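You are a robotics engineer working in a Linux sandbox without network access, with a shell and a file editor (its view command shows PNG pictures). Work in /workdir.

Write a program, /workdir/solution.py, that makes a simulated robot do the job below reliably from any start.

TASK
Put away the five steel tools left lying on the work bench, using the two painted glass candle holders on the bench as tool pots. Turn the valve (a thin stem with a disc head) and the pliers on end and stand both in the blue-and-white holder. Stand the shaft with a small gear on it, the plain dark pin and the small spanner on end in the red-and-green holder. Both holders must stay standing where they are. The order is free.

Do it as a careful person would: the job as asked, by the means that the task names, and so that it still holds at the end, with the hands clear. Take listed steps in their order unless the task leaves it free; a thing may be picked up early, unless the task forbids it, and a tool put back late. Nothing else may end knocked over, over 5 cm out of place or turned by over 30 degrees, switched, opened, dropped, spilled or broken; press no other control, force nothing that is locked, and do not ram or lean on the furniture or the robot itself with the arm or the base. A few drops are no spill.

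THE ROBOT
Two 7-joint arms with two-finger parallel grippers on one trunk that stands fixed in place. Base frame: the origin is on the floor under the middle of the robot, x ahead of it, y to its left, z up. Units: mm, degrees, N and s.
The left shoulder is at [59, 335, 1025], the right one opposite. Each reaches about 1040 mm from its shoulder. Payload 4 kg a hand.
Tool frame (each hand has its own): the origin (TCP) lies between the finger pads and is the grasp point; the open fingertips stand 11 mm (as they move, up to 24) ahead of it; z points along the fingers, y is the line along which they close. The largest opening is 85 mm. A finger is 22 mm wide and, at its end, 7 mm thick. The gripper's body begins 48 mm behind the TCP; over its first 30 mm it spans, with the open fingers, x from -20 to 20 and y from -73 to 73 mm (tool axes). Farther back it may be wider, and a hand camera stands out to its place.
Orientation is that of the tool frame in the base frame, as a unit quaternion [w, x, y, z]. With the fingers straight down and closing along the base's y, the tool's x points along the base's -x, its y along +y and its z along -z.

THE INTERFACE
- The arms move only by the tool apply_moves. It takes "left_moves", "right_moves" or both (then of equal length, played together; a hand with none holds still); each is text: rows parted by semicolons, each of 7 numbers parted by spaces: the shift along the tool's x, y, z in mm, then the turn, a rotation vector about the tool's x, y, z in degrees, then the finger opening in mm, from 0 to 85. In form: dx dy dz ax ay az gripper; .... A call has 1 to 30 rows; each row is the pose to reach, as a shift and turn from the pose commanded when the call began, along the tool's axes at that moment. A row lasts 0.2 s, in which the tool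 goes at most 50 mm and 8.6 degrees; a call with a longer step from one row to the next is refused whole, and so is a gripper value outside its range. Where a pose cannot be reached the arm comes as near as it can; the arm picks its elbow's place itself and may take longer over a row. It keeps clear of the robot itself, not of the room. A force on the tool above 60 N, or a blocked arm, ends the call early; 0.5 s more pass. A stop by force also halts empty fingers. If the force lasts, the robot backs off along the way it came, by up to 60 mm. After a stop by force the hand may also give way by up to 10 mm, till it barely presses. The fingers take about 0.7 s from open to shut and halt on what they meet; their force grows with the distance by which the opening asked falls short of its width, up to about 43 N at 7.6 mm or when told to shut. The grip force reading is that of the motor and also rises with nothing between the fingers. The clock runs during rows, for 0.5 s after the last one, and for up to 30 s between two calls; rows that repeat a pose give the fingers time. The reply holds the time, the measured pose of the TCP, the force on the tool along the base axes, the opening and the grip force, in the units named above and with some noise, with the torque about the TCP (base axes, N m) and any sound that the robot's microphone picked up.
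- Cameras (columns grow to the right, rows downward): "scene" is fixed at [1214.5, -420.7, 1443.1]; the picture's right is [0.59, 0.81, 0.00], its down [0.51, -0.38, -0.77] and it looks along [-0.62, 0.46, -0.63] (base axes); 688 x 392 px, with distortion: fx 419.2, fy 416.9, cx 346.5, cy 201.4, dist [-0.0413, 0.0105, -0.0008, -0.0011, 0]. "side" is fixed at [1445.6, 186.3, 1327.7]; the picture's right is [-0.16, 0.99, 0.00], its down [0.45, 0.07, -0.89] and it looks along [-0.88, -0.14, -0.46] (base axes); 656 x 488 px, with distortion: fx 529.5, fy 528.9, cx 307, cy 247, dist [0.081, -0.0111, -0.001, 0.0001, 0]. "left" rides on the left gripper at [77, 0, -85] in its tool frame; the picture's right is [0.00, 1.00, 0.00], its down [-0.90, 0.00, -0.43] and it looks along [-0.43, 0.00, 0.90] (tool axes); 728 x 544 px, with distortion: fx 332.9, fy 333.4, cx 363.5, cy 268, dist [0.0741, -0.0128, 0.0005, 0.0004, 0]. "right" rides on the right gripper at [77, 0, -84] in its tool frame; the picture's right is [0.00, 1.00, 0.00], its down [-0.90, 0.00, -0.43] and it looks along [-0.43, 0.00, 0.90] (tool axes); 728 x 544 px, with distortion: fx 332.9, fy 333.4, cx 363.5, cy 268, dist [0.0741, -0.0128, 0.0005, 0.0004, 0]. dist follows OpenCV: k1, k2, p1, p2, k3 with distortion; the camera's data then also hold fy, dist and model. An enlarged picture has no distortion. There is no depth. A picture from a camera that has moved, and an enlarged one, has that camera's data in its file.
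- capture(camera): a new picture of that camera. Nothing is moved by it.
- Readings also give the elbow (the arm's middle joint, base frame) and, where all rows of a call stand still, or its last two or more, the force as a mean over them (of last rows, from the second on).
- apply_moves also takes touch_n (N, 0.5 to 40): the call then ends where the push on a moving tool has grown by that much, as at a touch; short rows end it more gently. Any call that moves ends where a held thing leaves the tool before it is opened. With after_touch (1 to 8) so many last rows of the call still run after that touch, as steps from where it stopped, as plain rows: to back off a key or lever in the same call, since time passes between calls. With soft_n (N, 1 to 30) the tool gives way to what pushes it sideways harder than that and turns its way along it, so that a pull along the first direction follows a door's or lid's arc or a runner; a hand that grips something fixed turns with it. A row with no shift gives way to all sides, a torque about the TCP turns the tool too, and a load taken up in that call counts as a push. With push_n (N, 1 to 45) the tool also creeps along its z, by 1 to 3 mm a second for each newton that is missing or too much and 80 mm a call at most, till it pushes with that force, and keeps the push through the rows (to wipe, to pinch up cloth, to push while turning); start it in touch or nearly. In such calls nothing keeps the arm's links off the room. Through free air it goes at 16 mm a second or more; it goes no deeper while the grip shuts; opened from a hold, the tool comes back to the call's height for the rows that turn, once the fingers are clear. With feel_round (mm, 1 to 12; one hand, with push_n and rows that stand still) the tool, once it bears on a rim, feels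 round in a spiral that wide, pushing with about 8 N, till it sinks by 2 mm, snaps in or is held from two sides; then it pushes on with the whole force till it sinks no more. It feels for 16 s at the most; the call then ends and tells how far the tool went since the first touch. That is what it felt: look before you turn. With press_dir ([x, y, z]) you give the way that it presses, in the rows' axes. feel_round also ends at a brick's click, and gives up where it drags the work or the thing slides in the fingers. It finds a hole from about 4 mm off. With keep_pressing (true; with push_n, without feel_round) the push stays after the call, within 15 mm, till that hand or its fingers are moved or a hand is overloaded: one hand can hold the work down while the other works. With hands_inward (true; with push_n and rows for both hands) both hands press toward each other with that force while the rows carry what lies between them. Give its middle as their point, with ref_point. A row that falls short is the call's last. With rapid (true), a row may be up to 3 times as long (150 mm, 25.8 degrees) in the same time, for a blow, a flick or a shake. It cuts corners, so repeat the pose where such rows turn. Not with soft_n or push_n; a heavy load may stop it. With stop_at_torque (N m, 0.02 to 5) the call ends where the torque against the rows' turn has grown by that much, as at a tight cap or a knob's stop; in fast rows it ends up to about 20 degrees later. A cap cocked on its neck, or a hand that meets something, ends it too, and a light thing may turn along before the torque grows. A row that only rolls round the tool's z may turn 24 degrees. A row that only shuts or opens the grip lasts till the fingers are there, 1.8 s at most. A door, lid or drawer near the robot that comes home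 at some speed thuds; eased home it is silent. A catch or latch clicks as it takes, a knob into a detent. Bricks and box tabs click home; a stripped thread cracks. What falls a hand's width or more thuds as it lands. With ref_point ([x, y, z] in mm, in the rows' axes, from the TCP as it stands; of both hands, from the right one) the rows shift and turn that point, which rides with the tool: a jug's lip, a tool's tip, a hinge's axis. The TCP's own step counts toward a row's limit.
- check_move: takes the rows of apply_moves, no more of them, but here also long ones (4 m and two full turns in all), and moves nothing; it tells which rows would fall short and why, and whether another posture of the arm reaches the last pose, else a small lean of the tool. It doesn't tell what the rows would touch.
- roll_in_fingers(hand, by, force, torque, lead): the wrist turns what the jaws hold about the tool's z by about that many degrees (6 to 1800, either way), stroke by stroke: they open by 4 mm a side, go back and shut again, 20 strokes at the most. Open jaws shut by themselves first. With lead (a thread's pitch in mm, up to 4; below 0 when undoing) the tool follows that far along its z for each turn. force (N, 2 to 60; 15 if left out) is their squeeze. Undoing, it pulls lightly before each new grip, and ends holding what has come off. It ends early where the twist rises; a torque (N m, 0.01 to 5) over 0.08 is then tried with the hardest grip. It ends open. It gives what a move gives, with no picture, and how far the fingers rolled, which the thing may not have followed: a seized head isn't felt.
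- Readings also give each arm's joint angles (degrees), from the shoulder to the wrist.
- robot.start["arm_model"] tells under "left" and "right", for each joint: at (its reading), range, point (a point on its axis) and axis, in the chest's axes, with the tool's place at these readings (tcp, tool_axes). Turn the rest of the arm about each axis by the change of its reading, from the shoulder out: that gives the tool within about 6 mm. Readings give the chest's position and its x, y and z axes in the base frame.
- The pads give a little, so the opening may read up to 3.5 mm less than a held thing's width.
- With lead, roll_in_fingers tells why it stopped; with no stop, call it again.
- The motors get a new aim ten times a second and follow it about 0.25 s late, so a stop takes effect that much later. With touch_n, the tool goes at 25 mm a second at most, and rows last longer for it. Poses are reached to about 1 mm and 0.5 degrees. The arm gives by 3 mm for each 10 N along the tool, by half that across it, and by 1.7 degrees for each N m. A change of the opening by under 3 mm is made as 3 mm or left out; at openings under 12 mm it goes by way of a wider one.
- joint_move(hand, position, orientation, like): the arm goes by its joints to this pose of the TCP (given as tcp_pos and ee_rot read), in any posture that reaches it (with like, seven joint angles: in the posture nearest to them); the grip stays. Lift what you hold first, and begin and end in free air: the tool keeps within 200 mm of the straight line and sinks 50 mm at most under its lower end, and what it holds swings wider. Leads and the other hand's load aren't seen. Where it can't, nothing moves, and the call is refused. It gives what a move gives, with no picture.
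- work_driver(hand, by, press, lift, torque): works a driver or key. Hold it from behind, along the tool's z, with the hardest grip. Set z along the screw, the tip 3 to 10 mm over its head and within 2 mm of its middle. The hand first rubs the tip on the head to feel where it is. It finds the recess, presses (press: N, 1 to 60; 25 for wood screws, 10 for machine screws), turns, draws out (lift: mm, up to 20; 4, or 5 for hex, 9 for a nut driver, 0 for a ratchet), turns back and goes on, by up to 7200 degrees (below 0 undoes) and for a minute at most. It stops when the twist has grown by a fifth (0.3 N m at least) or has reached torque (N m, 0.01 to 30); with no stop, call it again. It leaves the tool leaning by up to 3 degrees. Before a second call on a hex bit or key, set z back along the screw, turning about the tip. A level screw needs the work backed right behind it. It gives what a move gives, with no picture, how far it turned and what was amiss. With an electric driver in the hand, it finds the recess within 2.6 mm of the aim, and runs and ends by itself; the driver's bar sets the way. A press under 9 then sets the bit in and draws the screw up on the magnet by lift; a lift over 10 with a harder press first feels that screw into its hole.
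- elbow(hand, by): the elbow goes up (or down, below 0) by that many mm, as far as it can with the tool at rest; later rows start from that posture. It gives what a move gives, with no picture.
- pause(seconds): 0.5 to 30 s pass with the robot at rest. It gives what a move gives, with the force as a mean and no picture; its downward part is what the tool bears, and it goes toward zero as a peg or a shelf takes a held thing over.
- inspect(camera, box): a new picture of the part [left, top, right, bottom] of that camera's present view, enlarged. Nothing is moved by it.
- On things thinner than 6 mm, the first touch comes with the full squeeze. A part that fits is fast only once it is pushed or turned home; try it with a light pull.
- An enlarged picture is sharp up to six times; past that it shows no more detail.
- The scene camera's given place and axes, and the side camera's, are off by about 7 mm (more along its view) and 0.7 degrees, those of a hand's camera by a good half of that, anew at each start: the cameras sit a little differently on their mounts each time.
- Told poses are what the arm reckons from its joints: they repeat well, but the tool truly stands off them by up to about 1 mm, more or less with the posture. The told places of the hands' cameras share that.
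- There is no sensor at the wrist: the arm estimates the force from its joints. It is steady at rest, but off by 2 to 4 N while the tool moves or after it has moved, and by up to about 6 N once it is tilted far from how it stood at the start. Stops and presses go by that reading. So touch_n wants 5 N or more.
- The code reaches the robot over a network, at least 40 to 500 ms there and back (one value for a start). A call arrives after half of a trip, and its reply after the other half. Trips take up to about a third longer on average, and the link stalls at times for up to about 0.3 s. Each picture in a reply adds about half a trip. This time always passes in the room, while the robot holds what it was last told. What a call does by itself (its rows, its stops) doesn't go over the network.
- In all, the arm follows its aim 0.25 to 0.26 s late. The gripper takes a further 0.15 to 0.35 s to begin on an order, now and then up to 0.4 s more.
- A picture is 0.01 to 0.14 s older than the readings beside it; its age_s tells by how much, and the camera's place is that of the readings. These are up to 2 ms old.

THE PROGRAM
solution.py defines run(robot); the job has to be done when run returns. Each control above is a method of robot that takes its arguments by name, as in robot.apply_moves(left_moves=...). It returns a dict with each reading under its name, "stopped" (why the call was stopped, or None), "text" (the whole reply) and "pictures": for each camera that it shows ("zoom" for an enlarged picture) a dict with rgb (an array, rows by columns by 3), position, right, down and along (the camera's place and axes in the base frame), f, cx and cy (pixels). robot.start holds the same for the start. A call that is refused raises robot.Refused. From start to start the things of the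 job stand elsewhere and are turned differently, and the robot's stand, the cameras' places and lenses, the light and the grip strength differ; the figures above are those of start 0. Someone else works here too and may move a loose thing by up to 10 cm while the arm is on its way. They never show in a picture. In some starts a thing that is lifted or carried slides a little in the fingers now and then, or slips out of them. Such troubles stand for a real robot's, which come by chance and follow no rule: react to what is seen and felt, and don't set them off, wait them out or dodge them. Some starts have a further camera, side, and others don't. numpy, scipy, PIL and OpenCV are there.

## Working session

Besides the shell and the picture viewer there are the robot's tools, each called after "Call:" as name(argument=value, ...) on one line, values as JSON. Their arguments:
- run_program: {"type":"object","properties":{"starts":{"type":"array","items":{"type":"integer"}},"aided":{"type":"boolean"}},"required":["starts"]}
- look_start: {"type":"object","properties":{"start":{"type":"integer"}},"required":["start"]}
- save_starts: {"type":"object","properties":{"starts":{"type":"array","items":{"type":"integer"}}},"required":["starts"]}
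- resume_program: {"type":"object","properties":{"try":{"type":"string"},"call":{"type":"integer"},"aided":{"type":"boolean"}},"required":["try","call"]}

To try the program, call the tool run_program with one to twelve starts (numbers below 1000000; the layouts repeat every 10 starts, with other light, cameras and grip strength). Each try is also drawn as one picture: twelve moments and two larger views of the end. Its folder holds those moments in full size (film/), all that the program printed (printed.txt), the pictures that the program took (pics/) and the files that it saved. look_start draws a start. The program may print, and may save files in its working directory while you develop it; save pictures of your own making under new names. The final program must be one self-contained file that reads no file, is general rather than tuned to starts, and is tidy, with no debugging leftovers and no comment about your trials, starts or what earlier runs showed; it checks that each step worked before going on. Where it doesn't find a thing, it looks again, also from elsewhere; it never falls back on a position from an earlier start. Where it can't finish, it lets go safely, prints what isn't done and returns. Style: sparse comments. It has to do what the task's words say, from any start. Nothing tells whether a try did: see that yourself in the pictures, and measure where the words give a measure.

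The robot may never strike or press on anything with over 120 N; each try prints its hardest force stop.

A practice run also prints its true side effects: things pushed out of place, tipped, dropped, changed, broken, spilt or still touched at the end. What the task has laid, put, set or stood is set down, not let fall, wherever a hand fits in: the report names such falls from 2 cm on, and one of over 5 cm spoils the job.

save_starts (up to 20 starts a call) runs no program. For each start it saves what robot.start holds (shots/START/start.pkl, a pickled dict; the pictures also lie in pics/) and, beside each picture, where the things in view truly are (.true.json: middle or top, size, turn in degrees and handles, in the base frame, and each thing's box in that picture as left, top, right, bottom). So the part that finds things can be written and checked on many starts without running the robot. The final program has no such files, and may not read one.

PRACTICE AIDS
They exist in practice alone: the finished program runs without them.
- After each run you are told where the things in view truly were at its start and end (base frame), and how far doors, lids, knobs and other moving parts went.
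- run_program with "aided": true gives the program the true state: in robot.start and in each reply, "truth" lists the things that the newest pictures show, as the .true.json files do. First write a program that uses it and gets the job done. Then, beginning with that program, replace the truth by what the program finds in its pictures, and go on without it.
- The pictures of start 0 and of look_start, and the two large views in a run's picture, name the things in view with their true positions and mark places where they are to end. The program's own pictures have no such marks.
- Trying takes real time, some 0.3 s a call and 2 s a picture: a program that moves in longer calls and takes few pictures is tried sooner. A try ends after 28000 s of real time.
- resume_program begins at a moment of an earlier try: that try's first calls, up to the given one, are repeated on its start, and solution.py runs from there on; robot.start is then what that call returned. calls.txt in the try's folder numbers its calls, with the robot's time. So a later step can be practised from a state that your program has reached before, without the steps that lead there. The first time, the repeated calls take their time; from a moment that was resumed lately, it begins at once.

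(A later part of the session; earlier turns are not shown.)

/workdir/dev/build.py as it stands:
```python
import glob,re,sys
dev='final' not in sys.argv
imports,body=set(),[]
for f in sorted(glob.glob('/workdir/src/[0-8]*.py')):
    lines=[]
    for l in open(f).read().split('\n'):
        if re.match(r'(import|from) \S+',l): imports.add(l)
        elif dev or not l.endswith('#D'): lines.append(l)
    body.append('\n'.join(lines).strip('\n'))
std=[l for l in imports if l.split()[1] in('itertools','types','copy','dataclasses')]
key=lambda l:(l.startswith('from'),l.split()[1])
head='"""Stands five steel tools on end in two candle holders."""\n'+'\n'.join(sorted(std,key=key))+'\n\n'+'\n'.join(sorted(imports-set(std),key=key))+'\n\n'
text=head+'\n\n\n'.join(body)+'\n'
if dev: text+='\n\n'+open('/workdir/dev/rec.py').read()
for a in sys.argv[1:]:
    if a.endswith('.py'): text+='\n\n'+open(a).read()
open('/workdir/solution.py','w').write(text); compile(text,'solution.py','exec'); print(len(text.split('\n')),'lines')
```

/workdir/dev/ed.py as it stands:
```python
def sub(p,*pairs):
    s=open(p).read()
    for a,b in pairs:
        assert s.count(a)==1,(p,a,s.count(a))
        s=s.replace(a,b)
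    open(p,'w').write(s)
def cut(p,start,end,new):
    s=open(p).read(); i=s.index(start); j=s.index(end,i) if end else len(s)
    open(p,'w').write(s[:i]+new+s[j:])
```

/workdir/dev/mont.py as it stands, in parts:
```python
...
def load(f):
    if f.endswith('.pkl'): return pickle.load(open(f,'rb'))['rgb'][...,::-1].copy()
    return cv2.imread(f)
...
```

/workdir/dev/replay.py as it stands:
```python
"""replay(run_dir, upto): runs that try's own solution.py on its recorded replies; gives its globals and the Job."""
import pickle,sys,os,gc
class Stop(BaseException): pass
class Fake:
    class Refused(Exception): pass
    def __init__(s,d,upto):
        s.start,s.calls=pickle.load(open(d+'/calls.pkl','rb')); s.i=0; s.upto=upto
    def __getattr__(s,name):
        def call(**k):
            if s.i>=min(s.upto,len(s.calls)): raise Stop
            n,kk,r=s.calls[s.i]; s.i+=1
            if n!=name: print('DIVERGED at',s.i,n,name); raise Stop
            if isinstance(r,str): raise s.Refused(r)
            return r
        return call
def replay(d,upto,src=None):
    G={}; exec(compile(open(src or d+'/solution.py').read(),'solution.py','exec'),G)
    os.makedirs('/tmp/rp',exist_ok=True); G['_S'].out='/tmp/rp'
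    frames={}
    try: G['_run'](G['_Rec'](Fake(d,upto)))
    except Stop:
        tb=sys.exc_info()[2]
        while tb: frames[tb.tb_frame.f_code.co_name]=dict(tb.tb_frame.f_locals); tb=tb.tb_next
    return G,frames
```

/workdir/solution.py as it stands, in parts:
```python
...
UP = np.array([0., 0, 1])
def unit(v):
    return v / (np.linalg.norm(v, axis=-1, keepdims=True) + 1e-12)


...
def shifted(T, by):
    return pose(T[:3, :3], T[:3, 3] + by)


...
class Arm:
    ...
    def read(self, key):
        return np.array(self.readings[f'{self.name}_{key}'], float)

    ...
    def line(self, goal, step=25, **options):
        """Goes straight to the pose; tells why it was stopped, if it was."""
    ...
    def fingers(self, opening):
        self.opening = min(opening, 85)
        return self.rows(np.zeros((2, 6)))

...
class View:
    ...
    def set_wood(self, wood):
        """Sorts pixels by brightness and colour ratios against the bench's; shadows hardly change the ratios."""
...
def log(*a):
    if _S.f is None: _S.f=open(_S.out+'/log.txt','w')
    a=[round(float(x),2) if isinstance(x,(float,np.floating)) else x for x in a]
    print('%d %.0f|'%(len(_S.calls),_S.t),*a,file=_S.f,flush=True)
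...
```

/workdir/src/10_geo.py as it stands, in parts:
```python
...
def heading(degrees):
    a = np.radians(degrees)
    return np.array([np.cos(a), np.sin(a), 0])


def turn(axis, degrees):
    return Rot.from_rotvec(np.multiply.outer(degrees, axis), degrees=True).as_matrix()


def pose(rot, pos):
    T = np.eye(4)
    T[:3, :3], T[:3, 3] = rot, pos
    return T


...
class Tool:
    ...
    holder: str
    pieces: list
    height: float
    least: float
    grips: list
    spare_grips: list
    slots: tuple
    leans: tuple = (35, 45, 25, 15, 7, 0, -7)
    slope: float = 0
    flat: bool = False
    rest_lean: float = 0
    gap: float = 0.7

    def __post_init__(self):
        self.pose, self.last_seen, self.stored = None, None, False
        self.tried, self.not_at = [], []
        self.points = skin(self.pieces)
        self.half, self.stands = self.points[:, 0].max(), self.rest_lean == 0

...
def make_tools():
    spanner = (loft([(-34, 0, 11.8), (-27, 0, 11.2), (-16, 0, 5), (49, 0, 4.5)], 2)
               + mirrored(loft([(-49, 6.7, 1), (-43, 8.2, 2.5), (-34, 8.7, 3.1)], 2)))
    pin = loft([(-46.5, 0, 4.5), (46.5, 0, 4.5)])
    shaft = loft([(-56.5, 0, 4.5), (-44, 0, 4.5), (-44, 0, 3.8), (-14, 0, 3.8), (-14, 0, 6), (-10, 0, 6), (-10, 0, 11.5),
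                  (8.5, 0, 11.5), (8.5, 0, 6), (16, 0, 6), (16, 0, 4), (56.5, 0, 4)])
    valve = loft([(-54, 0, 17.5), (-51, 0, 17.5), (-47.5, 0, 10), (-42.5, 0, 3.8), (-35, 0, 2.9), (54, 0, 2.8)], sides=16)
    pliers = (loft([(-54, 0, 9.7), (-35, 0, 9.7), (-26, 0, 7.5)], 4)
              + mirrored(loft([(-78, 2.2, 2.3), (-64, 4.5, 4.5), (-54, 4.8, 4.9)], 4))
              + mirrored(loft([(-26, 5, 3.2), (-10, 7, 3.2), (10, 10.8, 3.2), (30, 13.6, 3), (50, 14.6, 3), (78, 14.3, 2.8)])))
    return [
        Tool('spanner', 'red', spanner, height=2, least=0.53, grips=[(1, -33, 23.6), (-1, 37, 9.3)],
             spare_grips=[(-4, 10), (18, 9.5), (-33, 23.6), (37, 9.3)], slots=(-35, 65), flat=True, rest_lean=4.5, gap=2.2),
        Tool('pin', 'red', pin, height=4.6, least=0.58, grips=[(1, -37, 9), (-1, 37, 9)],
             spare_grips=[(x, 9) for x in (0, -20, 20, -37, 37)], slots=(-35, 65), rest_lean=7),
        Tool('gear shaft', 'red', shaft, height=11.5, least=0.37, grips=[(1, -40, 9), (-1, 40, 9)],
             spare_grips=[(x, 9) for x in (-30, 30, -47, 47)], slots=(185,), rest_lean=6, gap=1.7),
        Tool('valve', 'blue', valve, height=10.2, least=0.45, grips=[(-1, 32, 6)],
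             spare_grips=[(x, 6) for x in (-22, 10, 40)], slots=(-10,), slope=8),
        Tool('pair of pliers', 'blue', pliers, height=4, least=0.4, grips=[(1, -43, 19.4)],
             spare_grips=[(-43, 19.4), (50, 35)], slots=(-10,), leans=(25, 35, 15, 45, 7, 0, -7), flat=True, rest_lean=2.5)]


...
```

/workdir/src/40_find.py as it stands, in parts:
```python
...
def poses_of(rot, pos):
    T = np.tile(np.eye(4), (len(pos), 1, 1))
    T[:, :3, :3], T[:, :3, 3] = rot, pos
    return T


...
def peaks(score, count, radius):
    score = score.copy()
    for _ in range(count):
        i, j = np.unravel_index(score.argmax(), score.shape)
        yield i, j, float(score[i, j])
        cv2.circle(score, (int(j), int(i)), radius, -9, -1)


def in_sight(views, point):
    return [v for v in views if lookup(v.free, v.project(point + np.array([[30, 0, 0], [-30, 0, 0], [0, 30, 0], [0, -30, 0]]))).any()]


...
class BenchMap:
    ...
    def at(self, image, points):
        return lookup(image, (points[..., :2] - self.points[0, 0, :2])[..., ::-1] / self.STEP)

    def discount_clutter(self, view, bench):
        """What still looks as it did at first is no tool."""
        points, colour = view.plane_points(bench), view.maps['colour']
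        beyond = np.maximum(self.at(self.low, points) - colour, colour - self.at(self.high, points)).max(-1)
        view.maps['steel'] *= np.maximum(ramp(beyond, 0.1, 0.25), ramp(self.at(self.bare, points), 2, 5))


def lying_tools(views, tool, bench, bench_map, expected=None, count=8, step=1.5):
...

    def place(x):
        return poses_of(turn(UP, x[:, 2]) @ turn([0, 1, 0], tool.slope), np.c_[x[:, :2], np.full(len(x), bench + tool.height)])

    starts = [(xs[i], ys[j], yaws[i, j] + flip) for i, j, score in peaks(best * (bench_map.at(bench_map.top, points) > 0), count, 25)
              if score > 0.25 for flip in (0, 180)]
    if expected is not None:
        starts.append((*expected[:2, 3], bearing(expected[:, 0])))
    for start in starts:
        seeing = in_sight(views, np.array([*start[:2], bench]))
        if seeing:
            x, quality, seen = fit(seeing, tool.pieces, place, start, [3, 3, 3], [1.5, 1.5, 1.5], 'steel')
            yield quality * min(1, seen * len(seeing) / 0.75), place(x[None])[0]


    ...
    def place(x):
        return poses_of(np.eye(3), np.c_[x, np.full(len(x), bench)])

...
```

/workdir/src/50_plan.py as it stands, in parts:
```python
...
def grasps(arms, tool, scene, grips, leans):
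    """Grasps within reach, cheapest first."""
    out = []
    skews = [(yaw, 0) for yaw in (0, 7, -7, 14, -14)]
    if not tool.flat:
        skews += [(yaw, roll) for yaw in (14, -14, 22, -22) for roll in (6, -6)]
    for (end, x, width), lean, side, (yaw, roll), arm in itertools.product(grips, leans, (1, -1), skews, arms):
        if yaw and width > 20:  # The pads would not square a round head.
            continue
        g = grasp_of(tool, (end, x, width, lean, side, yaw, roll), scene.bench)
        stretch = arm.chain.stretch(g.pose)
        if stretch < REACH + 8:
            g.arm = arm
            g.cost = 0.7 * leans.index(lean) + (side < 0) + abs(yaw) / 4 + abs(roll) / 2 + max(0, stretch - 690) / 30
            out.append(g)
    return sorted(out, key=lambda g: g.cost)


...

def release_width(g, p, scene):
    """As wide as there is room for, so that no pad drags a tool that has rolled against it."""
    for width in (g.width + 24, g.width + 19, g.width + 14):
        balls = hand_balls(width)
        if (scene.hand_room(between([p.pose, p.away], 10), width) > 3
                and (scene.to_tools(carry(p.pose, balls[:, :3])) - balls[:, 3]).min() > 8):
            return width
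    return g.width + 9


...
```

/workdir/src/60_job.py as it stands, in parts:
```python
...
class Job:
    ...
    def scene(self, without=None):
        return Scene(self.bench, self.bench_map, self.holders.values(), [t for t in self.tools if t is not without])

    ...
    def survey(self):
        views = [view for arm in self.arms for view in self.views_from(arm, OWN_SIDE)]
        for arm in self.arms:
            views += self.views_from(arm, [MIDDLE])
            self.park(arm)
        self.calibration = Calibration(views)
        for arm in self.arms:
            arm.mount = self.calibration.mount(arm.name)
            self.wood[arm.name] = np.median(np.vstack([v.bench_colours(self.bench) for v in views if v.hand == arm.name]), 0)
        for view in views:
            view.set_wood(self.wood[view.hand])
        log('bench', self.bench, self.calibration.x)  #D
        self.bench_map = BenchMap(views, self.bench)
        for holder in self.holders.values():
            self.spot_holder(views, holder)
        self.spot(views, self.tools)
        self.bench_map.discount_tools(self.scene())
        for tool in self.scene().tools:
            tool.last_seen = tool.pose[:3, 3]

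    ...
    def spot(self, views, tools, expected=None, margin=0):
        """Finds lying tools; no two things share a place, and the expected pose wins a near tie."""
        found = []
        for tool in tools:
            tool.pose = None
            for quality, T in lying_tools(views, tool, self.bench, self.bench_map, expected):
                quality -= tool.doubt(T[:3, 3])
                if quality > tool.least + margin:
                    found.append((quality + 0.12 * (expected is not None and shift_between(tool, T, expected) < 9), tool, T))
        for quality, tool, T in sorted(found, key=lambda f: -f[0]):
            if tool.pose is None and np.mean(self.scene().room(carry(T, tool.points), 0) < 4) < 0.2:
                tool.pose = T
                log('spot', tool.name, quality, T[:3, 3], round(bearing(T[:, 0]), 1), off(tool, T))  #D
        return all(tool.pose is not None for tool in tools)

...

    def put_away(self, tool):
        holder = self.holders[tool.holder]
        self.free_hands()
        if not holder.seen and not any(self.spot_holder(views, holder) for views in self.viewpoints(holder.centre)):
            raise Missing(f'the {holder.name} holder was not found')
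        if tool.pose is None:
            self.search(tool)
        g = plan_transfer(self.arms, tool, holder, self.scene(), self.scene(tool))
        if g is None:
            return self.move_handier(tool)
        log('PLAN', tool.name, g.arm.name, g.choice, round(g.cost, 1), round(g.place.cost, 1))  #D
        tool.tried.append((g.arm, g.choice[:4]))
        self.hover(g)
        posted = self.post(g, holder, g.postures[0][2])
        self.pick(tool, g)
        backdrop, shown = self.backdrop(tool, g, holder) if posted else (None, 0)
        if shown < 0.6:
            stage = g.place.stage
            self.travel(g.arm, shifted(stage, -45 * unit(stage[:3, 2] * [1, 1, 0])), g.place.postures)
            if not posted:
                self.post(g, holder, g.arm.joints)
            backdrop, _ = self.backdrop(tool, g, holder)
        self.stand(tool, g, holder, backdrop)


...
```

View /tmp/m.png

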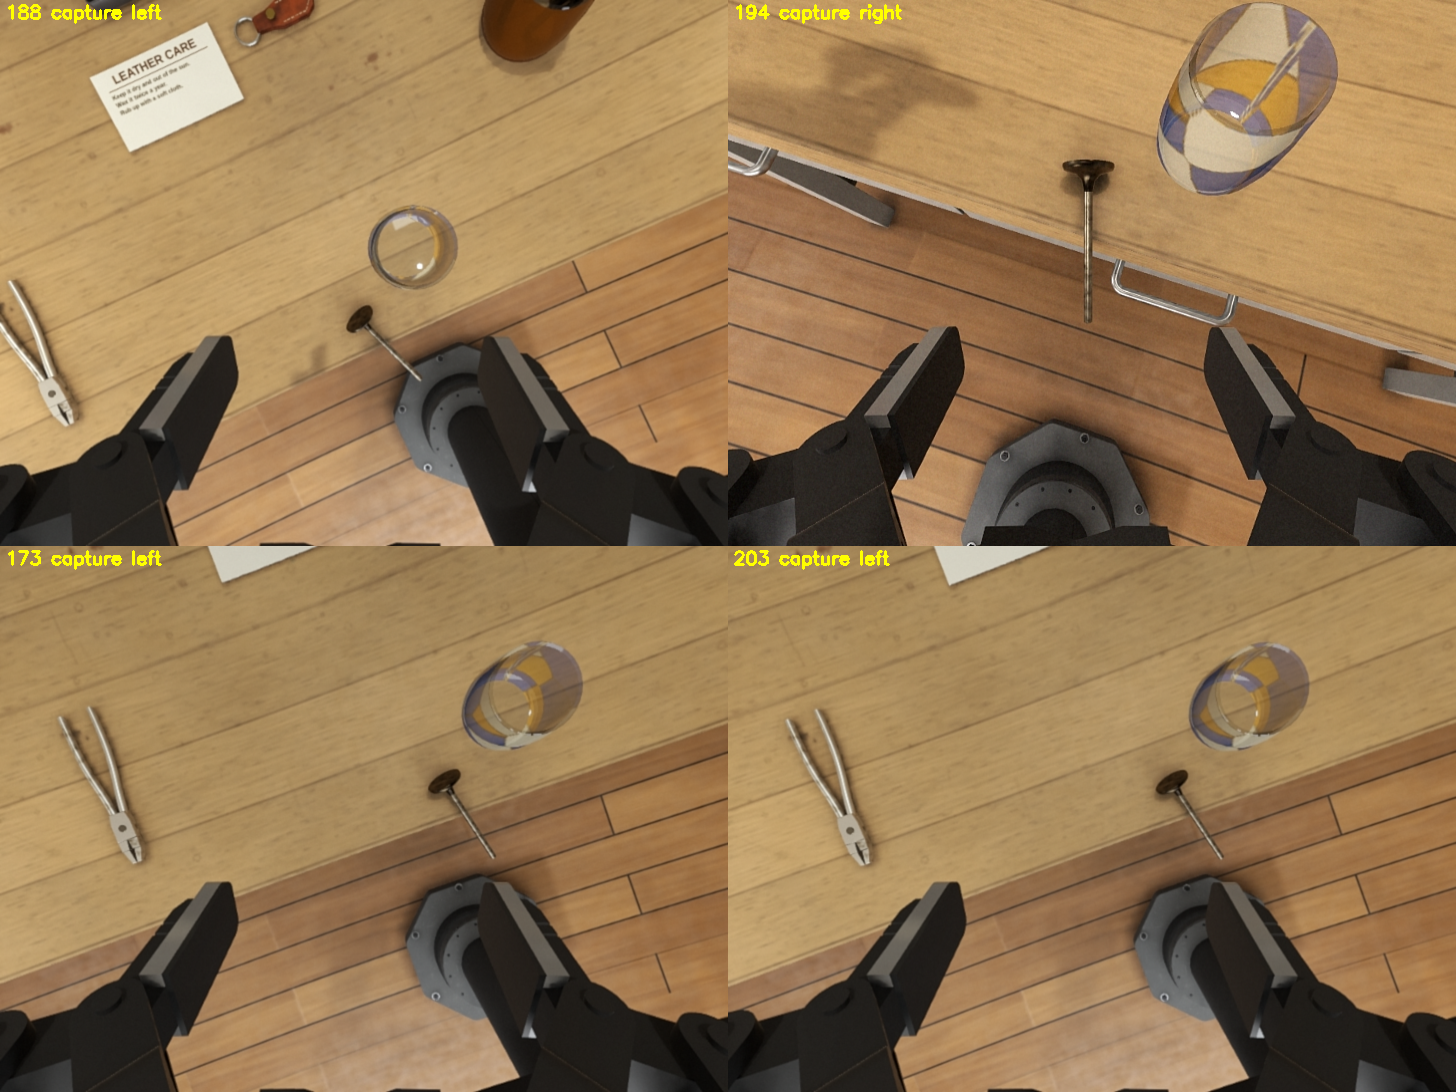

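```bash
cd /workdir && sed -n '/PLAN pair/,$p' runs/028_start170/log.txt | grep -v "travel\|route" | cut -c1-220; python3 dev/dn.py 028 pliers; ls runs/028_start170/d*.jpg | tail -3; python3 - <<'E'
import cv2,glob,numpy as np
f=sorted(glob.glob('/workdir/runs/028_start170/d*.jpg'))[-2:]
cv2.imwrite('/tmp/m.png',np.hstack([cv2.imread(x)[:,:728] for x in f]))
E
```

```text
178 381| PLAN pair of pliers left (1, -43, 19.4, 25, 1, 0, 0) 0.0 1.0
180 389| post 2.6 [   0.  260. -150.] [ 0.1  1.  -0. ]
182 390| spot pair of pliers 1.06 [752.4 420.  803.8] 0.4 err[ 0.4 -4.  -0.2] tilt 89/0
185 402| touch 800.33 stopped in row 19 (left hand): the force on the tool changed by as much as was asked; the commanded pose now lies on the row's line, as far along as the tool got [-1.  -2.   1.6]
187 403| spot pair of pliers 1.01 [752.5 419.8 803.8] 0.4 err[ 0.5 -4.2 -0.2] tilt 89/0
189 407| grip 19.6 19.4 22.1 [-0.5 -1.4  0.1] [0.1 0.2 0.3]
191 408| backdrop [0.5 0.9]
196 418| holder blue 0.5 [706.4  32.2 799.8] err[ 0.4 -0.8]
196 418| held [-0.7  0.9 -1.8] 0.96 0.37
196 418| in hand 0.89 err[-0.5  4.3 -0.7] tilt 1/87 err[ 1.8  4.1 -0.1] tilt 1/89
196 418| place 0.8 lean 2.5 dir -5.0 [22.7 -2.   6.1] 45.12
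199 422| holder blue 0.49 [706.4  32.5 799.8] err[ 0.4 -0.5]
199 422| held [0.6 0.  0.3] 0.93 0.82
199 422| in hand 0.93 err[ 1.3  3.5 -0.1] tilt 3/88 err[ 1.1  3.5 -0.7] tilt 3/87
199 422| place 0.7 lean 2.5 dir -5.0 [22.7 -2.   6.1] 0.88
203 434| floor 1.6 [-2.3 -1.5  1.2] 19.6
205 434| holder blue 0.53 [706.   32.9 799.8] err[-0.  -0.1]
205 434| down err[ 1.4  4.2 -0.1] tilt 3/88
206 437| release 24.0
211 443| holder blue 0.47 [706.   33.2 799.8] err[0.  0.2]
211 443| standing [-10.1  13.6   6.1] 0.44 0.73
211 443| standing [-25.3  28.   -0.8] 0.92 0.71
211 443| standing [-1.6 33.8  1.3] 0.94 0.59
211 443| stood 0.94 err[ 0.8  6.2 -1.2] tilt 36/54 [('valve', 'err[ 6.8  0.4 -0.2] tilt 180/90'), ('pair of pliers', 'err[ 4.5  6.5 13.9] tilt 36/88')]
217 461| END real 724 cpu 38
170 pliers 1, -43, 19.4, lean ('2.5', '-5.0') f 1.6 [-2.3 -1.5  1.2] h err[-0.  -0.1] | r 26.0 z 78 tilt 3 -> ['36']
171 pliers 1, -43, 19.4, lean ('2.5', '-15.0') f -1.4 [-3.6  3.2 -0.9] h err[0.7 0.2] | r 26.8 z 78 tilt 3 -> ['3']
172 pliers 1, -43, 19.4, lean ('2.5', '-15.0') f -0.2 [1.5 5.6 0.8] h err[-1.4  0.1] | r 25.5 z 78 tilt 2 -> ['2']
173 pliers 1, -43, 19.4, lean ('2.5', '-5.0') f 2.9 [1.5 1.  1.2] h err[-0.8  0.5] | r 26.9 z 78 tilt 3 -> ['3']
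174 pliers 1, -43, 19.4, lean ('2.5', '-15.0') f -1.5 [-0.5 -3.3  0.1] h err[0.7 1.6] | r 25.6 z 78 tilt 3 -> ['3']
175 pliers 1, -43, 19.4, lean ('2.5', '-15.0') f -0.4 [ 1.7 -1.3  0.4] h err[-0.  -0.4] | r 26.4 z 78 tilt 2 -> ['3']
176 pliers 1, -43, 19.4, lean ('2.5', '-15.0') f -0.6 [-1.   0.1  1.6] h err[2.3 1.1] | r 26.6 z 78 tilt 2 -> ['3']
177 pliers 1, -43, 19.4, lean ('2.5', '-15.0') f -1.6 [-1.1 -2.   0. ] h err[-1.4  0.2] | r 25.3 z 78 tilt 3 -> ['3']
178 pliers 1, -43, 19.4, lean ('2.5', '-5.0') f -1.8 [-2.9  1.7  2.5] h err[-0.5  0. ] | r 26.1 z 78 tilt 3 -> ['3']
179 pliers 1, -43, 19.4, lean ('2.5', '-5.0') f -0.7 [-1.9  2.3  0.1] h err[0.3 0.3] | r 26.0 z 78 tilt 3 -> ['3']
runs/028_start170/d196.jpg
runs/028_start170/d199.jpg
runs/028_start170/d211.jpg
```

View /tmp/m.png

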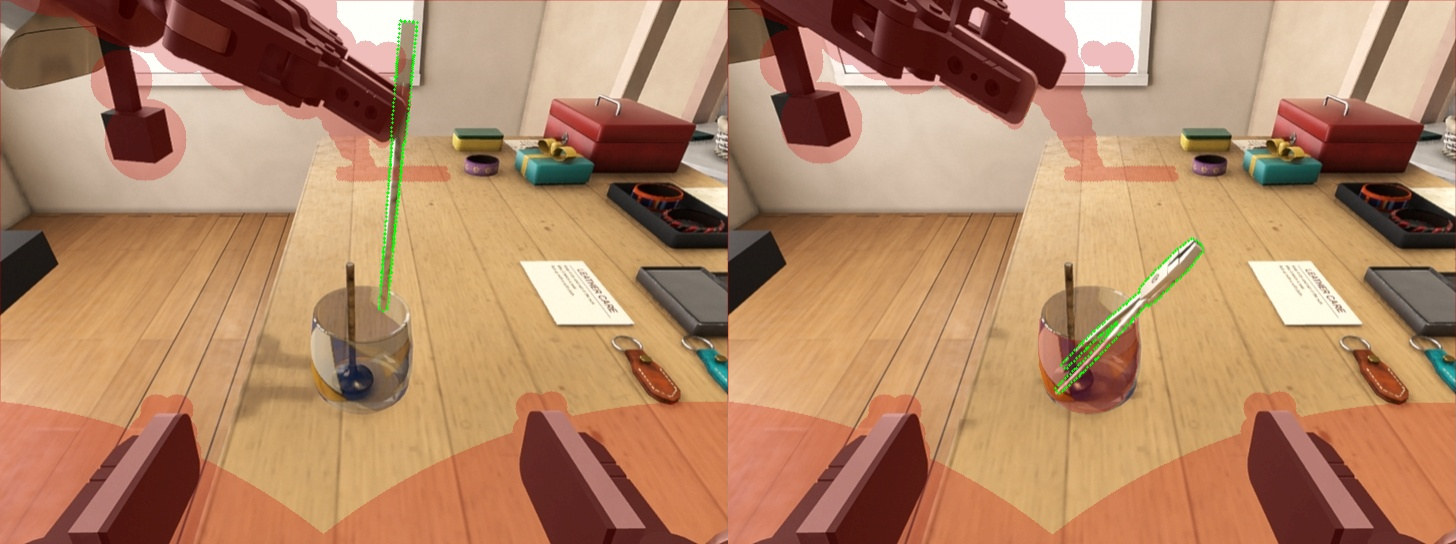

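```bash
cd /workdir && sed -n 203,207p runs/028_start170/calls.txt; python3 dev/build.py >/dev/null && cat > /tmp/tail.py <<'E'

def run(robot):
    rd=dict(robot.start)
    robot.start['pictures']=robot.capture(camera='left')['pictures']; a=Arm(robot,'left',rd); a.opening=0
    def tilt():
        r=robot.inspect(camera='right',box=[260,130,460,280])
        t=[t for t in r['truth'] if t['name']=='pair of pliers'][0]
        return t['tilt'],[int(v) for v in t['centre']]
    P=a.pose; away=55*unit(0.5*UP-P[:3,2]); rng=np.random.default_rng(1)
    for k in range(8):
        o=[tilt()]
        for w in WIDTHS:
            a.fingers(19.4+w); o.append(tilt())
        a.line(shifted(P,away),step=8); o.append(tilt()); print(*o)
        if o[-1][0]>15: break
        a.line(shifted(P,2*UP),step=8); a.fingers(0); a.line(shifted(P,5*UP)); a.line(shifted(P,np.r_[rng.normal(size=2)*0.5,2]),step=1)
WIDTHS=(24,)
E
cat /tmp/tail.py >> solution.py && python3 -c "compile(open('solution.py').read(),'s','exec')"
```

```text
203 433.9 s apply_moves
204 434.2 s capture
205 434.9 s inspect
206 437.0 s apply_moves
207 439.3 s apply_moves
```

Call:
resume_program(try="028_start170", call=205, aided=true)

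```text
start 170: the program ran to its end; ended at 495 s after 42 calls; force stops 0; side effects: none; picture: runs/029_start170/film.png
truly, at the start (base frame, mm): engine valve middle [822.0, 154.0, 810.0], turned 32.0 degrees; candle holder top [706.0, 33.0, 806.0], turned 123.0 degrees; pinion shaft middle [714.0, 300.0, 812.0], turned -90.0 degrees; candle holder top [834.0, -175.0, 806.0], turned -142.0 degrees; steel drift pin middle [783.0, -300.0, 805.0], turned -90.0 degrees; old spanner middle [721.0, -200.0, 802.0], turned -90.0 degrees; pair of pliers middle [752.0, 424.0, 804.0], turned -90.0 degrees; painted candle holder middle [706.0, 33.0, 837.0], turned -175.0 degrees
truly, at the end (base frame, mm): engine valve middle [690.0, 33.0, 861.0], turned -174.0 degrees; candle holder top [706.0, 33.0, 806.0], turned 123.0 degrees; pinion shaft middle [814.0, -179.0, 862.0], turned 95.0 degrees; candle holder top [835.0, -177.0, 806.0], turned -140.0 degrees; steel drift pin middle [857.0, -186.0, 853.0], turned 75.0 degrees; old spanner middle [846.0, -152.0, 855.0], turned 157.0 degrees; pair of pliers middle [733.0, 23.0, 878.0], turned 80.0 degrees; pliers handle middle [740.0, 31.0, 892.0], turned to 1.9 degrees (shut 0.0, open 28.0); painted candle holder middle [706.0, 33.0, 837.0], turned -175.0 degrees; painted candle holder middle [835.0, -177.0, 837.0], turned -70.0 degrees; corded bracelet middle [950.0, -140.0, 808.0], turned -90.0 degrees; brown fob rivet middle [950.0, 55.0, 810.0], slid to 0.0 (shut 0.0, open 3.0); leather key fob middle [950.0, 41.0, 803.0], turned -90.0 degrees; leather strap middle [915.0, -350.0, 802.0], turned -92.0 degrees; brown fob key ring middle [950.0, 82.0, 803.0], turned to -0.1 degrees (shut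 -120.0, open 120.0); care card middle [935.0, 178.0, 801.0], turned -90.0 degrees
truly, parts that move: pliers handle turns from 0 (shut) to 28 (open) degrees: -0 at the start, -0 to 1.9 on the way, 1.9 at the end; brown fob key ring turns from -120 (shut) to 120 (open) degrees: -0.1 at the start, -0.1 to -0.1 on the way, -0.1 at the end; brown fob rivet slides from 0 (shut) to 3 (open) mm: 0 at the start, 0 to 0 on the way, 0 at the end; tag drawer slides from 0 (shut) to 320 (open) mm: 0 at the start, 0 to 0 on the way, 0 at the end; burnisher switch turns from 0 (shut) to 60 (open) degrees: 0 at the start, 0 to 0 on the way, 0 at the end; tool drawer slides from 0 (shut) to 320 (open) mm: 0 at the start, 0 to 0 on the way, 0 at the end; strap drawer slides from 0 (shut) to 320 (open) mm: 0 at the start, 0 to 0 on the way, 0 at the end; teal fob rivet slides from 0 (shut) to 3 (open) mm: 0 at the start, 0 to 0 on the way, 0 at the end
(3, [731, 26, 884]) (4, [732, 26, 884]) (4, [732, 26, 884])
(5, [732, 26, 885]) (5, [732, 26, 884]) (5, [732, 26, 884])
(5, [732, 25, 884]) (5, [732, 25, 884]) (5, [732, 25, 884])
(5, [732, 25, 884]) (6, [733, 25, 884]) (6, [733, 25, 884])
(6, [732, 26, 884]) (24, [733, 23, 878]) (24, [733, 23, 878])
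```

```bash
cd /workdir && cat > /tmp/p.py <<'E'
exec(open('dev/ed.py').read())
sub('src/50_plan.py',
('''def release_width(g, p, scene):
    """As wide as there is room for, so that no pad drags a tool that has rolled against it."""
    for width in (g.width + 24, g.width + 19, g.width + 14):
''','''def release_width(tool, g, p, scene):
    """A round tool gets as much room as there is, so that no pad drags it if it rolls."""
    for width in () if tool.flat else (g.width + 24, g.width + 19, g.width + 14):
'''),
('''        if yaw and width > 20:  # The pads would not square a round head.
            continue
''','''        if yaw and width > 20:  # The pads would not square a round head.
            continue
        if tool.pose[2, 3] + x * tool.pose[2, 0] < scene.bench + 1:
            continue
'''))
sub('src/60_job.py',('release_width(g, p,','release_width(tool, g, p,'))
sub('src/40_find.py',
('''    def place(x):
        return poses_of(turn(UP, x[:, 2]) @ turn([0, 1, 0], tool.slope), np.c_[x[:, :2], np.full(len(x), bench + tool.height)])

    starts = [(xs[i], ys[j], yaws[i, j] + flip) for i, j, score in peaks(best * (bench_map.at(bench_map.top, points) > 0), count, 25)
              if score > 0.25 for flip in (0, 180)]
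''','''    def place(x):
        height = tool.height - tool.half * np.radians(slope - tool.slope)
        return poses_of(turn(UP, x[:, 2]) @ turn([0, 1, 0], slope), np.c_[x[:, :2], np.full(len(x), bench + height)])

    best *= bench_map.covers(points + [abs(tool.balance), 0, 0])
    starts = [(xs[i], ys[j], yaws[i, j] + flip) for i, j, score in peaks(best, count, 25) if score > 0.25 for flip in (0, 180)]
'''),
('''        seeing = in_sight(views, np.array([*start[:2], bench]))
        if seeing:
            x, quality''','''        middle, axis = np.array([*start[:2], bench]), heading(start[2])
        seeing = in_sight(views, middle)
        if seeing and bench_map.covers(middle + tool.balance * axis):
            # A stem that sticks out over the bench's edge dips further.
            slope = tool.slope / max(0.3, bench_map.covers(middle + np.linspace(-tool.half, tool.half)[:, None] * axis).mean())
            x, quality'''),
('''    def discount_clutter(''','''    def covers(self, points):
        return self.at(self.top, points) > 0

    def discount_clutter('''))
sub('src/10_geo.py',('''    slope: float = 0
''','''    slope: float = 0
    balance: float = 0
'''),('slots=(-10,), slope=8)','slots=(-10,), slope=8, balance=-28)'))
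E
python3 /tmp/p.py && python3 dev/build.py && cat > /tmp/q.py <<'E'
import sys; sys.path.insert(0,'dev')
from replay import *
import numpy as np
G,fr=replay('runs/028_start173',235)
job=fr['put_away']['self']; tool=fr['put_away']['tool']; views=fr['search']['views']
N={}; exec(compile(open('solution.py').read(),'solution.py','exec'),N)
tool.balance=-28; G['BenchMap'].covers=N['BenchMap'].covers
G2,fr2=replay('runs/028_start173',194)
print(list(fr2))
def show(vs,exp=None):
    for name,f in (('old',G['lying_tools']),('new',N['lying_tools'])):
        r=sorted(f(vs,tool,job.bench,job.bench_map,exp),key=lambda r:-r[0])[:2]
        print('  ',name,[(round(float(q),2),T[:3,3].round().tolist(),round(G['bearing'](T[:,0])),round(float(np.degrees(np.arcsin(-T[2,0]))))) for q,T in r])
    return r
for v in views: print(v.call); show([v])
print('all'); r=show(views)
s,c=pickle.load(open('runs/028_start173/calls.pkl','rb'))
arm=job.arms[1]; v=G['View'](c[193][2]['pictures']['right'],'right',arm.mount); v.set_wood(job.wood['right']); job.bench_map.discount_clutter(v,job.bench)
print('close'); show([v],r[0][1])
import cv2; cv2.imwrite('/tmp/m.png',np.hstack([v.maps['steel'],views[3].maps['steel']])*255)
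E
python3 /tmp/q.py 2>&1 | grep -v Setback
```

```text
1555 lines
[ WARN:0@157.591] global loadsave.cpp:1063 imwrite_ Unsupported depth image for selected encoder is fallbacked to CV_8U.
['replay', 'run', 'attempt', 'put_away', 'free_hands', 'clear', 'line', 'rows', 'call']
196
   old [(0.46, [547.0, 95.0, 811.0], -171, 8), (0.43, [910.0, -419.0, 811.0], -63, 8)]
   new [(0.43, [910.0, -419.0, 811.0], -63, 8), (0.4, [836.0, -407.0, 811.0], 109, 8)]
197
   old [(0.42, [548.0, 86.0, 811.0], -161, 8), (0.31, [555.0, 89.0, 811.0], 18, 8)]
   new [(0.54, [548.0, 86.0, 802.0], -161, 17), (0.26, [669.0, 29.0, 811.0], 64, 8)]
203
   old [(0.52, [544.0, 90.0, 811.0], -166, 8), (0.41, [732.0, 403.0, 811.0], 1, 8)]
   new [(0.72, [548.0, 87.0, 801.0], -162, 18), (0.41, [732.0, 403.0, 811.0], 1, 8)]
208
   old [(0.42, [702.0, 409.0, 811.0], -5, 8), (0.41, [883.0, -281.0, 811.0], 127, 8)]
   new [(0.37, [1039.0, 407.0, 811.0], -80, 8), (0.36, [1039.0, 357.0, 811.0], -80, 8)]
211
   old [(0.48, [738.0, 405.0, 811.0], 171, 8), (0.48, [711.0, 428.0, 811.0], 10, 8)]
   new [(0.48, [738.0, 405.0, 811.0], 171, 8), (0.48, [711.0, 428.0, 811.0], 10, 8)]
216
   old [(0.49, [707.0, 408.0, 811.0], -5, 8), (0.46, [714.0, 407.0, 811.0], 170, 8)]
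   new [(0.49, [707.0, 408.0, 811.0], -5, 8), (0.46, [714.0, 407.0, 811.0], 170, 8)]
218
   old [(0.55, [546.0, 86.0, 811.0], -163, 8), (0.42, [735.0, 402.0, 811.0], 165, 8)]
   new [(0.7, [548.0, 88.0, 802.0], -164, 17), (0.42, [735.0, 402.0, 811.0], 165, 8)]
223
   old [(0.42, [549.0, 82.0, 811.0], -158, 8), (0.29, [836.0, -194.0, 811.0], -23, 8)]
   new [(0.3, [550.0, 83.0, 802.0], -157, 17), (0.29, [836.0, -194.0, 811.0], -23, 8)]
228
   old [(0.35, [1038.0, 413.0, 811.0], 95, 8), (0.3, [1040.0, 373.0, 811.0], 84, 8)]
   new [(0.3, [1040.0, 373.0, 811.0], 84, 8), (0.28, [1042.0, 312.0, 811.0], -90, 8)]
231
   old [(0.22, [1035.0, -389.0, 811.0], -87, 8), (0.22, [868.0, -144.0, 811.0], -145, 8)]
   new [(0.22, [1035.0, -389.0, 811.0], -87, 8), (0.22, [868.0, -144.0, 811.0], -145, 8)]
all
   old [(0.34, [679.0, 410.0, 811.0], -3, 8), (0.32, [708.0, 427.0, 811.0], 9, 8)]
   new [(0.34, [679.0, 410.0, 811.0], -3, 8), (0.32, [708.0, 427.0, 811.0], 9, 8)]
close
   old []
   new []
```

```bash
cd /workdir && sed -i '/^G2,fr2/d; /^print(list(fr2))/d; s/^for v in views: print.*/r=show([views[2]])/; /^print(.all.)/d' /tmp/q.py && sed -i "s/cv2.imwrite.*/cv2.imwrite('\/tmp\/m.png',(np.hstack([v.maps['steel'],views[2].maps['steel']])*255).astype(np.uint8))/" /tmp/q.py && python3 /tmp/q.py 2>&1 | grep -v Setback
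```

```text
   old [(0.52, [544.0, 90.0, 811.0], -166, 8), (0.41, [732.0, 403.0, 811.0], 1, 8)]
   new [(0.72, [548.0, 87.0, 801.0], -162, 18), (0.41, [732.0, 403.0, 811.0], 1, 8)]
close
   old [(0.41, [548.0, 86.0, 811.0], -161, 8), (0.41, [543.0, 86.0, 811.0], -165, 8)]
   new [(0.51, [548.0, 86.0, 802.0], -162, 17), (0.49, [548.0, 86.0, 802.0], -161, 17)]
```

View /tmp/m.png

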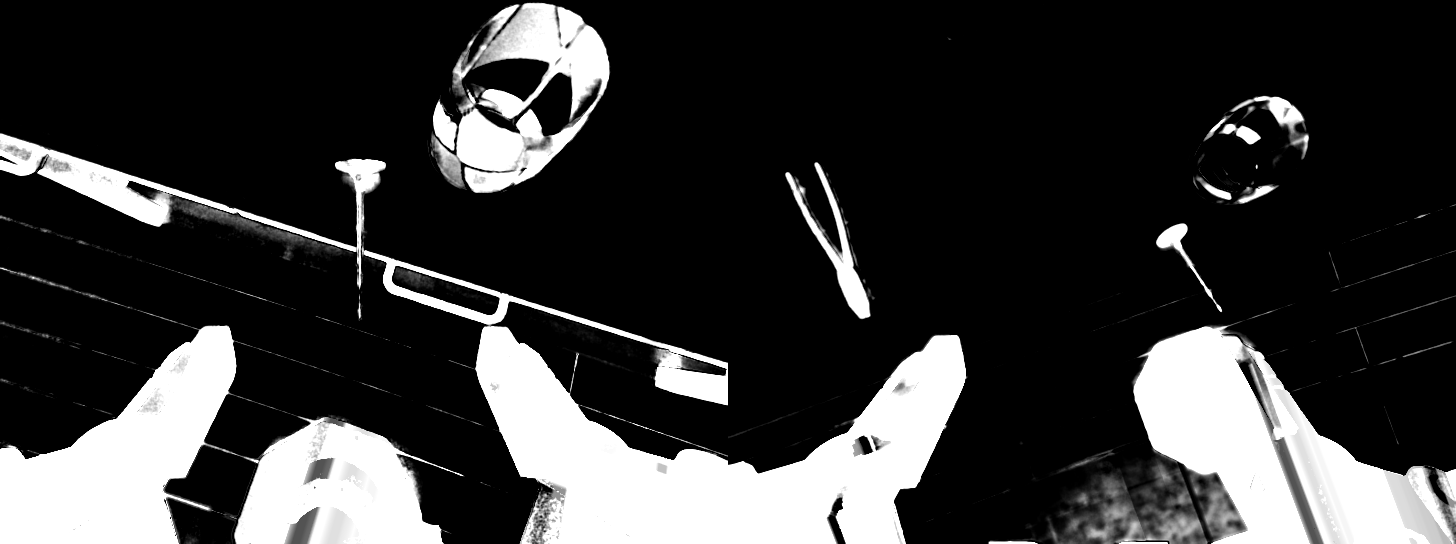

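```bash
cd /workdir && cat > dev/hyb.py <<'E'
# practice only: the first N replies come from a recorded try, then the live robot takes over
class _Hybrid:
    def __init__(s,r,d,n):
        s._r=r; s.Refused=r.Refused; s.start,s.calls=_pk.load(open('/workdir/runs/%s/calls.pkl'%d,'rb')); s.n=n; s.i=0
    def __getattr__(s,name):
        def call(**k):
            if s.i>=s.n: return getattr(s._r,name)(**k)
            n,_,r=s.calls[s.i]; s.i+=1
            assert n==name,('diverged',s.i,n,name)
            if isinstance(r,str): raise s.Refused(r)
            return r
        return call
_run2=run
def run(robot): _run2(_Hybrid(robot,TRY,CALL))
E
python3 dev/build.py && cat dev/hyb.py >> solution.py && echo "TRY,CALL='028_start173',163" >> solution.py && python3 - <<'E'
import sys; sys.path.insert(0,'/workdir/dev')
from replay import *
G,fr=replay('runs/028_start173',190,'solution.py'); G['_S'].f.flush()
print(''.join(open('/tmp/rp/log.txt').readlines()[-8:]))
E
```

```text
1555 lines
Setback: the spanner slipped.
Setback: the valve slipped.
DIVERGED at 177 joint_move capture
163 316| SOUND heard: thud, thud
163 316| SLIP 0.0 [ 650.2  181.9 1024.6] stopped (left hand): the held thing left the tool; the commanded pose is now the measured one
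163 316| TROUBLE the valve slipped 
167 320| travel right 3 [-51.  -2. -34. 106. -10.  53.  21.] [ 466. -400. 1090.]
170 332| travel left 2 [-12.  19. -34.  91.  13.  51.  -5.] [ 573.  195. 1043.]
173 337| spot valve 0.58 [548.6  87.4 801. ] -161.7 err[-0.4 -0.6  0. ] tilt 73/18
173 337| RELAY valve left (1, -22, 6, 15, 1, 0, 0)
173 337| travel left 3 [  7.  54. -35.  49.  16.  93. 129.] [578.  97. 946.]
```

Call:
resume_program(try="028_start173", call=163, aided=true)

```text
start 173: the program ran to its end; ended at 643 s after 154 calls; force stops 0; side effects: none; picture: runs/030_start173/film.png
truly, at the start (base frame, mm): engine valve middle [772.0, 154.0, 810.0], turned 32.0 degrees; candle holder top [642.0, 28.0, 806.0], turned -87.0 degrees; pinion shaft middle [664.0, 300.0, 812.0], turned -90.0 degrees; candle holder top [794.0, -161.0, 806.0], turned 53.0 degrees; steel drift pin middle [733.0, -300.0, 805.0], turned -90.0 degrees; old spanner middle [671.0, -200.0, 802.0], turned -90.0 degrees; pair of pliers middle [702.0, 424.0, 804.0], turned -90.0 degrees; painted candle holder middle [642.0, 28.0, 837.0], turned -25.0 degrees; pliers handle middle [688.0, 415.0, 805.0], turned to -0.0 degrees (shut 0.0, open 28.0)
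truly, at the end (base frame, mm): engine valve middle [634.0, 30.0, 860.0], turned -28.0 degrees; candle holder top [642.0, 28.0, 806.0], turned -88.0 degrees; pinion shaft middle [773.0, -164.0, 862.0], turned 93.0 degrees; candle holder top [793.0, -162.0, 806.0], turned 51.0 degrees; steel drift pin middle [804.0, -139.0, 853.0], turned 140.0 degrees; old spanner middle [814.0, -179.0, 855.0], turned -127.0 degrees; pair of pliers middle [667.0, 18.0, 884.0], turned 76.0 degrees
truly, parts that move: pliers handle turns from 0 (shut) to 28 (open) degrees: -0 at the start, -0 to -0 on the way, 0 at the end; brown fob key ring turns from -120 (shut) to 120 (open) degrees: -0.1 at the start, -0.1 to -0.1 on the way, -0.1 at the end; brown fob rivet slides from 0 (shut) to 3 (open) mm: 0 at the start, 0 to 0 on the way, 0 at the end; teal fob key ring turns from -120 (shut) to 120 (open) degrees: -0.1 at the start, -0.1 to -0.1 on the way, -0.1 at the end; burnisher switch turns from 0 (shut) to 60 (open) degrees: 0 at the start, 0 to 0 on the way, 0 at the end; press lever turns from 0 (shut) to 63 (open) degrees: -0 at the start, -0 to -0 on the way, -0 at the end; strap drawer slides from 0 (shut) to 320 (open) mm: 0 at the start, 0 to 0 on the way, 0 at the end; teal fob rivet slides from 0 (shut) to 3 (open) mm: 0 at the start, 0 to 0 on the way, 0 at the end
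Setback: the spanner slipped.
Setback: the valve slipped.
Setback: no clear way for the right arm.
```

```bash
cd /workdir && awk '$1>=163' runs/030_start173/log.txt | grep -v "standing \[\|held \[" | cut -c1-190 | head -70
```

```text
163 316| STOP joint_move stopped (left hand): the held thing left the tool; the commanded pose is now the measured one
163 316| SOUND heard: thud, thud
163 316| SLIP 0.0 [ 650.2  181.9 1024.6] stopped (left hand): the held thing left the tool; the commanded pose is now the measured one
163 316| TROUBLE the valve slipped 
167 350| travel right 3 [-51.  -2. -34. 106. -10.  53.  21.] [ 466. -400. 1090.]
170 362| travel left 2 [-12.  19. -34.  91.  13.  51.  -5.] [ 573.  195. 1043.]
173 367| spot valve 0.56 [548.7  87.2 801. ] -161.6 err[-0.3 -0.8  0. ] tilt 73/18
173 367| RELAY valve left (1, -22, 6, 15, 1, 0, 0)
173 367| travel left 3 [  7.  54. -35.  49.  16.  93. 129.] [578.  97. 946.]
177 378| spot valve 0.63 [548.1  89.1 801.8] -163.8 err[-0.9  1.1  0.8] tilt 73/17
180 390| touch 800.44 stopped in row 19 (left hand): the force on the tool changed by as much as was asked; the commanded pose now lies on the row's line, as far along as the tool got [-0.4 
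182 391| spot valve 0.62 [548.3  88.5 801.8] -165.4 err[-0.7  0.5  0.8] tilt 73/17
184 394| grip 6.1 6 29.4 [0.1 0.6 0.8] [-0.4 -0.5 -0.4]
185 395| route (70, 90, 35) True [  5.  52.  86. 111. 130. 142. 152. 165. 177. 177.]
185 395| travel left 5 [ -2.  64. -34.  42.   7.  73.  75.] [725. 110. 881.]
192 410| laid [725.   80.  810.6] -90 -0.1
198 416| spot valve 0.84 [724.5  80.8 810.6] -89.1 err[-0.5 -0.2  0.6] tilt 82/8
198 416| PLAN valve right (-1, 32, 6, 45, 1, 7, 0) 3.5 0.6
198 416| travel left 2 [-51.  -2. -34. 106. -10.  53.  21.] [ 466.  400. 1090.]
200 423| travel right 2 [  3.  73. -35.  27. -12.  79.  86.] [725.   8. 907.]
202 429| post 3.2 [   0. -260. -150.] [ 0.3  1.  -0. ]
202 429| travel left 3 [-20.  45. -34.  60. -20.  77. -90.] [ 641.  173. 1051.]
206 437| spot valve 0.88 [725.3  79.4 810.6] -89.6 err[ 0.3 -1.6  0.6] tilt 82/8
209 448| touch 800.64 stopped in row 20 (right hand): the force on the tool changed by as much as was asked; the commanded pose now lies on the row's line, as far along as the tool got [-2. 
211 448| spot valve 0.77 [725.4  78.5 810.6] -89.4 err[ 0.4 -2.5  0.6] tilt 82/8
213 451| grip 6.1 6 29.3 [-1.5 -0.2 -1.9] [0.2 0.3 0.8]
215 453| backdrop [1. 1.]
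215 453| TROUBLE no clear way for the right arm 
216 462| travel left 3 [-51.  -2. -34. 106. -10.  53.  21.] [ 466.  400. 1090.]
219 470| route (0, 0, 0) True [156. 166. 165. 260. 290. 304. 295. 250.]
219 470| travel right 4 [ 36.  64. -36.  59. -95. -59.  87.] [684. 160. 876.]
222 476| REFUSED joint_move it found no way there; nothing moved
222 476| route (0, 0, 0) True [291. 285. 268. 246. 244. 236. 216. 206.]
222 476| travel right 4 [ 36.  64. -36.  59. -95. -59.  87.] [684. 160. 876.]
228 490| laid [725.  160.  810.6] 180 0.94
233 496| spot valve 0.57 [727.3 159.3 810.6] 179.9 err[ 0.3 -0.7  0.6] tilt 82/8
233 496| PLAN valve right (-1, 32, 6, 35, 1, 0, 0) 0.0 1.0
233 496| travel right 1 [  36.   61.  -37.   50. -113.  -65.  104.] [663. 159. 914.]
234 499| post 3.6 [   0. -329. -190.] [0.3 1.  0. ]
234 499| travel left 3 [-38.  65. -34.  59. -42.  90. 116.] [ 641.  291. 1006.]
238 507| spot valve 0.88 [726.1 159.  810.6] 179.6 err[-0.9 -1.   0.6] tilt 82/8
241 517| touch 801.16 stopped in row 20 (right hand): the force on the tool changed by as much as was asked; the commanded pose now lies on the row's line, as far along as the tool got [ 1.1
243 518| spot valve 0.78 [726.2 158.8 810.6] 179.7 err[-0.8 -1.2  0.6] tilt 82/8
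245 521| grip 6.1 6 29.3 [ 0.6  0.8 -1.3] [-0.   0.2  1.1]
247 522| backdrop [0.  0.1]
247 522| route (0, 0, 35) True [184. 174. 164. 151. 138. 123. 110.  96.  86.  76.  70.  64.]
247 522| travel right 6 [  36.   46.  -36.   92.  -85.  -81. -127.] [549.  34. 995.]
254 539| backdrop [1. 1.]
254 539| route (0, 0, 0) True [17. 41.]
254 539| travel right 1 [  36.   46.  -36.   92.  -85.  -81. -127.] [593.  22. 995.]
257 540| holder blue 0.71 [640.5  27.8 800.4] err[-1.5 -0.2]
257 540| in hand 0.99 err[-1.3  0.2  1.4] tilt 179/90 err[-1.2  0.2 -0. ] tilt 179/90
257 540| place 0.3 lean 0.0 dir 0.0 [-6.8  1.8  6. ] 28.16
260 543| holder blue 0.56 [640.8  28.  800.4] err[-1.2  0. ]
260 543| in hand 1.0 err[-1.  -0.7  0.8] tilt 179/90 err[-1.  -0.7  0.6] tilt 179/90
260 543| place 0.3 lean 0.0 dir 0.0 [-6.8  1.8  6. ] 1.27
264 552| floor -0.3 [ 0.8 -0.8  0.5] 6.1
266 552| holder blue 0.67 [640.7  27.7 800.4] err[-1.3 -0.3]
266 552| down err[ 0.  -0.2  0.4] tilt 180/90
267 554| release 24
272 559| holder blue 0.76 [640.3  27.5 800.4] err[-1.7 -0.5]
272 559| stood 0.99 err[-0.5  0.1  0.4] tilt 180/90 [('valve', 'err[-0.3 -0.3  0.4] tilt 180/90')]
272 559| PLAN pair of pliers left (1, -43, 19.4, 25, 1, 0, 0) 0.0 1.0
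272 559| travel left 3 [-37.  35. -39.  97.  35.  32. -18.] [637. 421. 918.]
275 568| post 3.0 [  67.  251. -150.] [0.3 1.  0. ]
275 568| travel right 3 [-19.  32. -34.  84. -27.  54. -99.] [ 603. -113. 1051.]
279 580| spot pair of pliers 1.05 [701.2 419.4 804.4] 0.4 err[-0.8 -4.6  0.4] tilt 89/0
282 590| touch 800.45 stopped in row 19 (left hand): the force on the tool changed by as much as was asked; the commanded pose now lies on the row's line, as far along as the tool got [-0.3 
284 591| spot pair of pliers 0.99 [701.4 419.5 804.4] 0.6 err[-0.6 -4.5  0.4] tilt 89/0
286 594| grip 19.5 19.4 30.5 [1.4 0.1 0.3] [0.1 0.  0.6]
```

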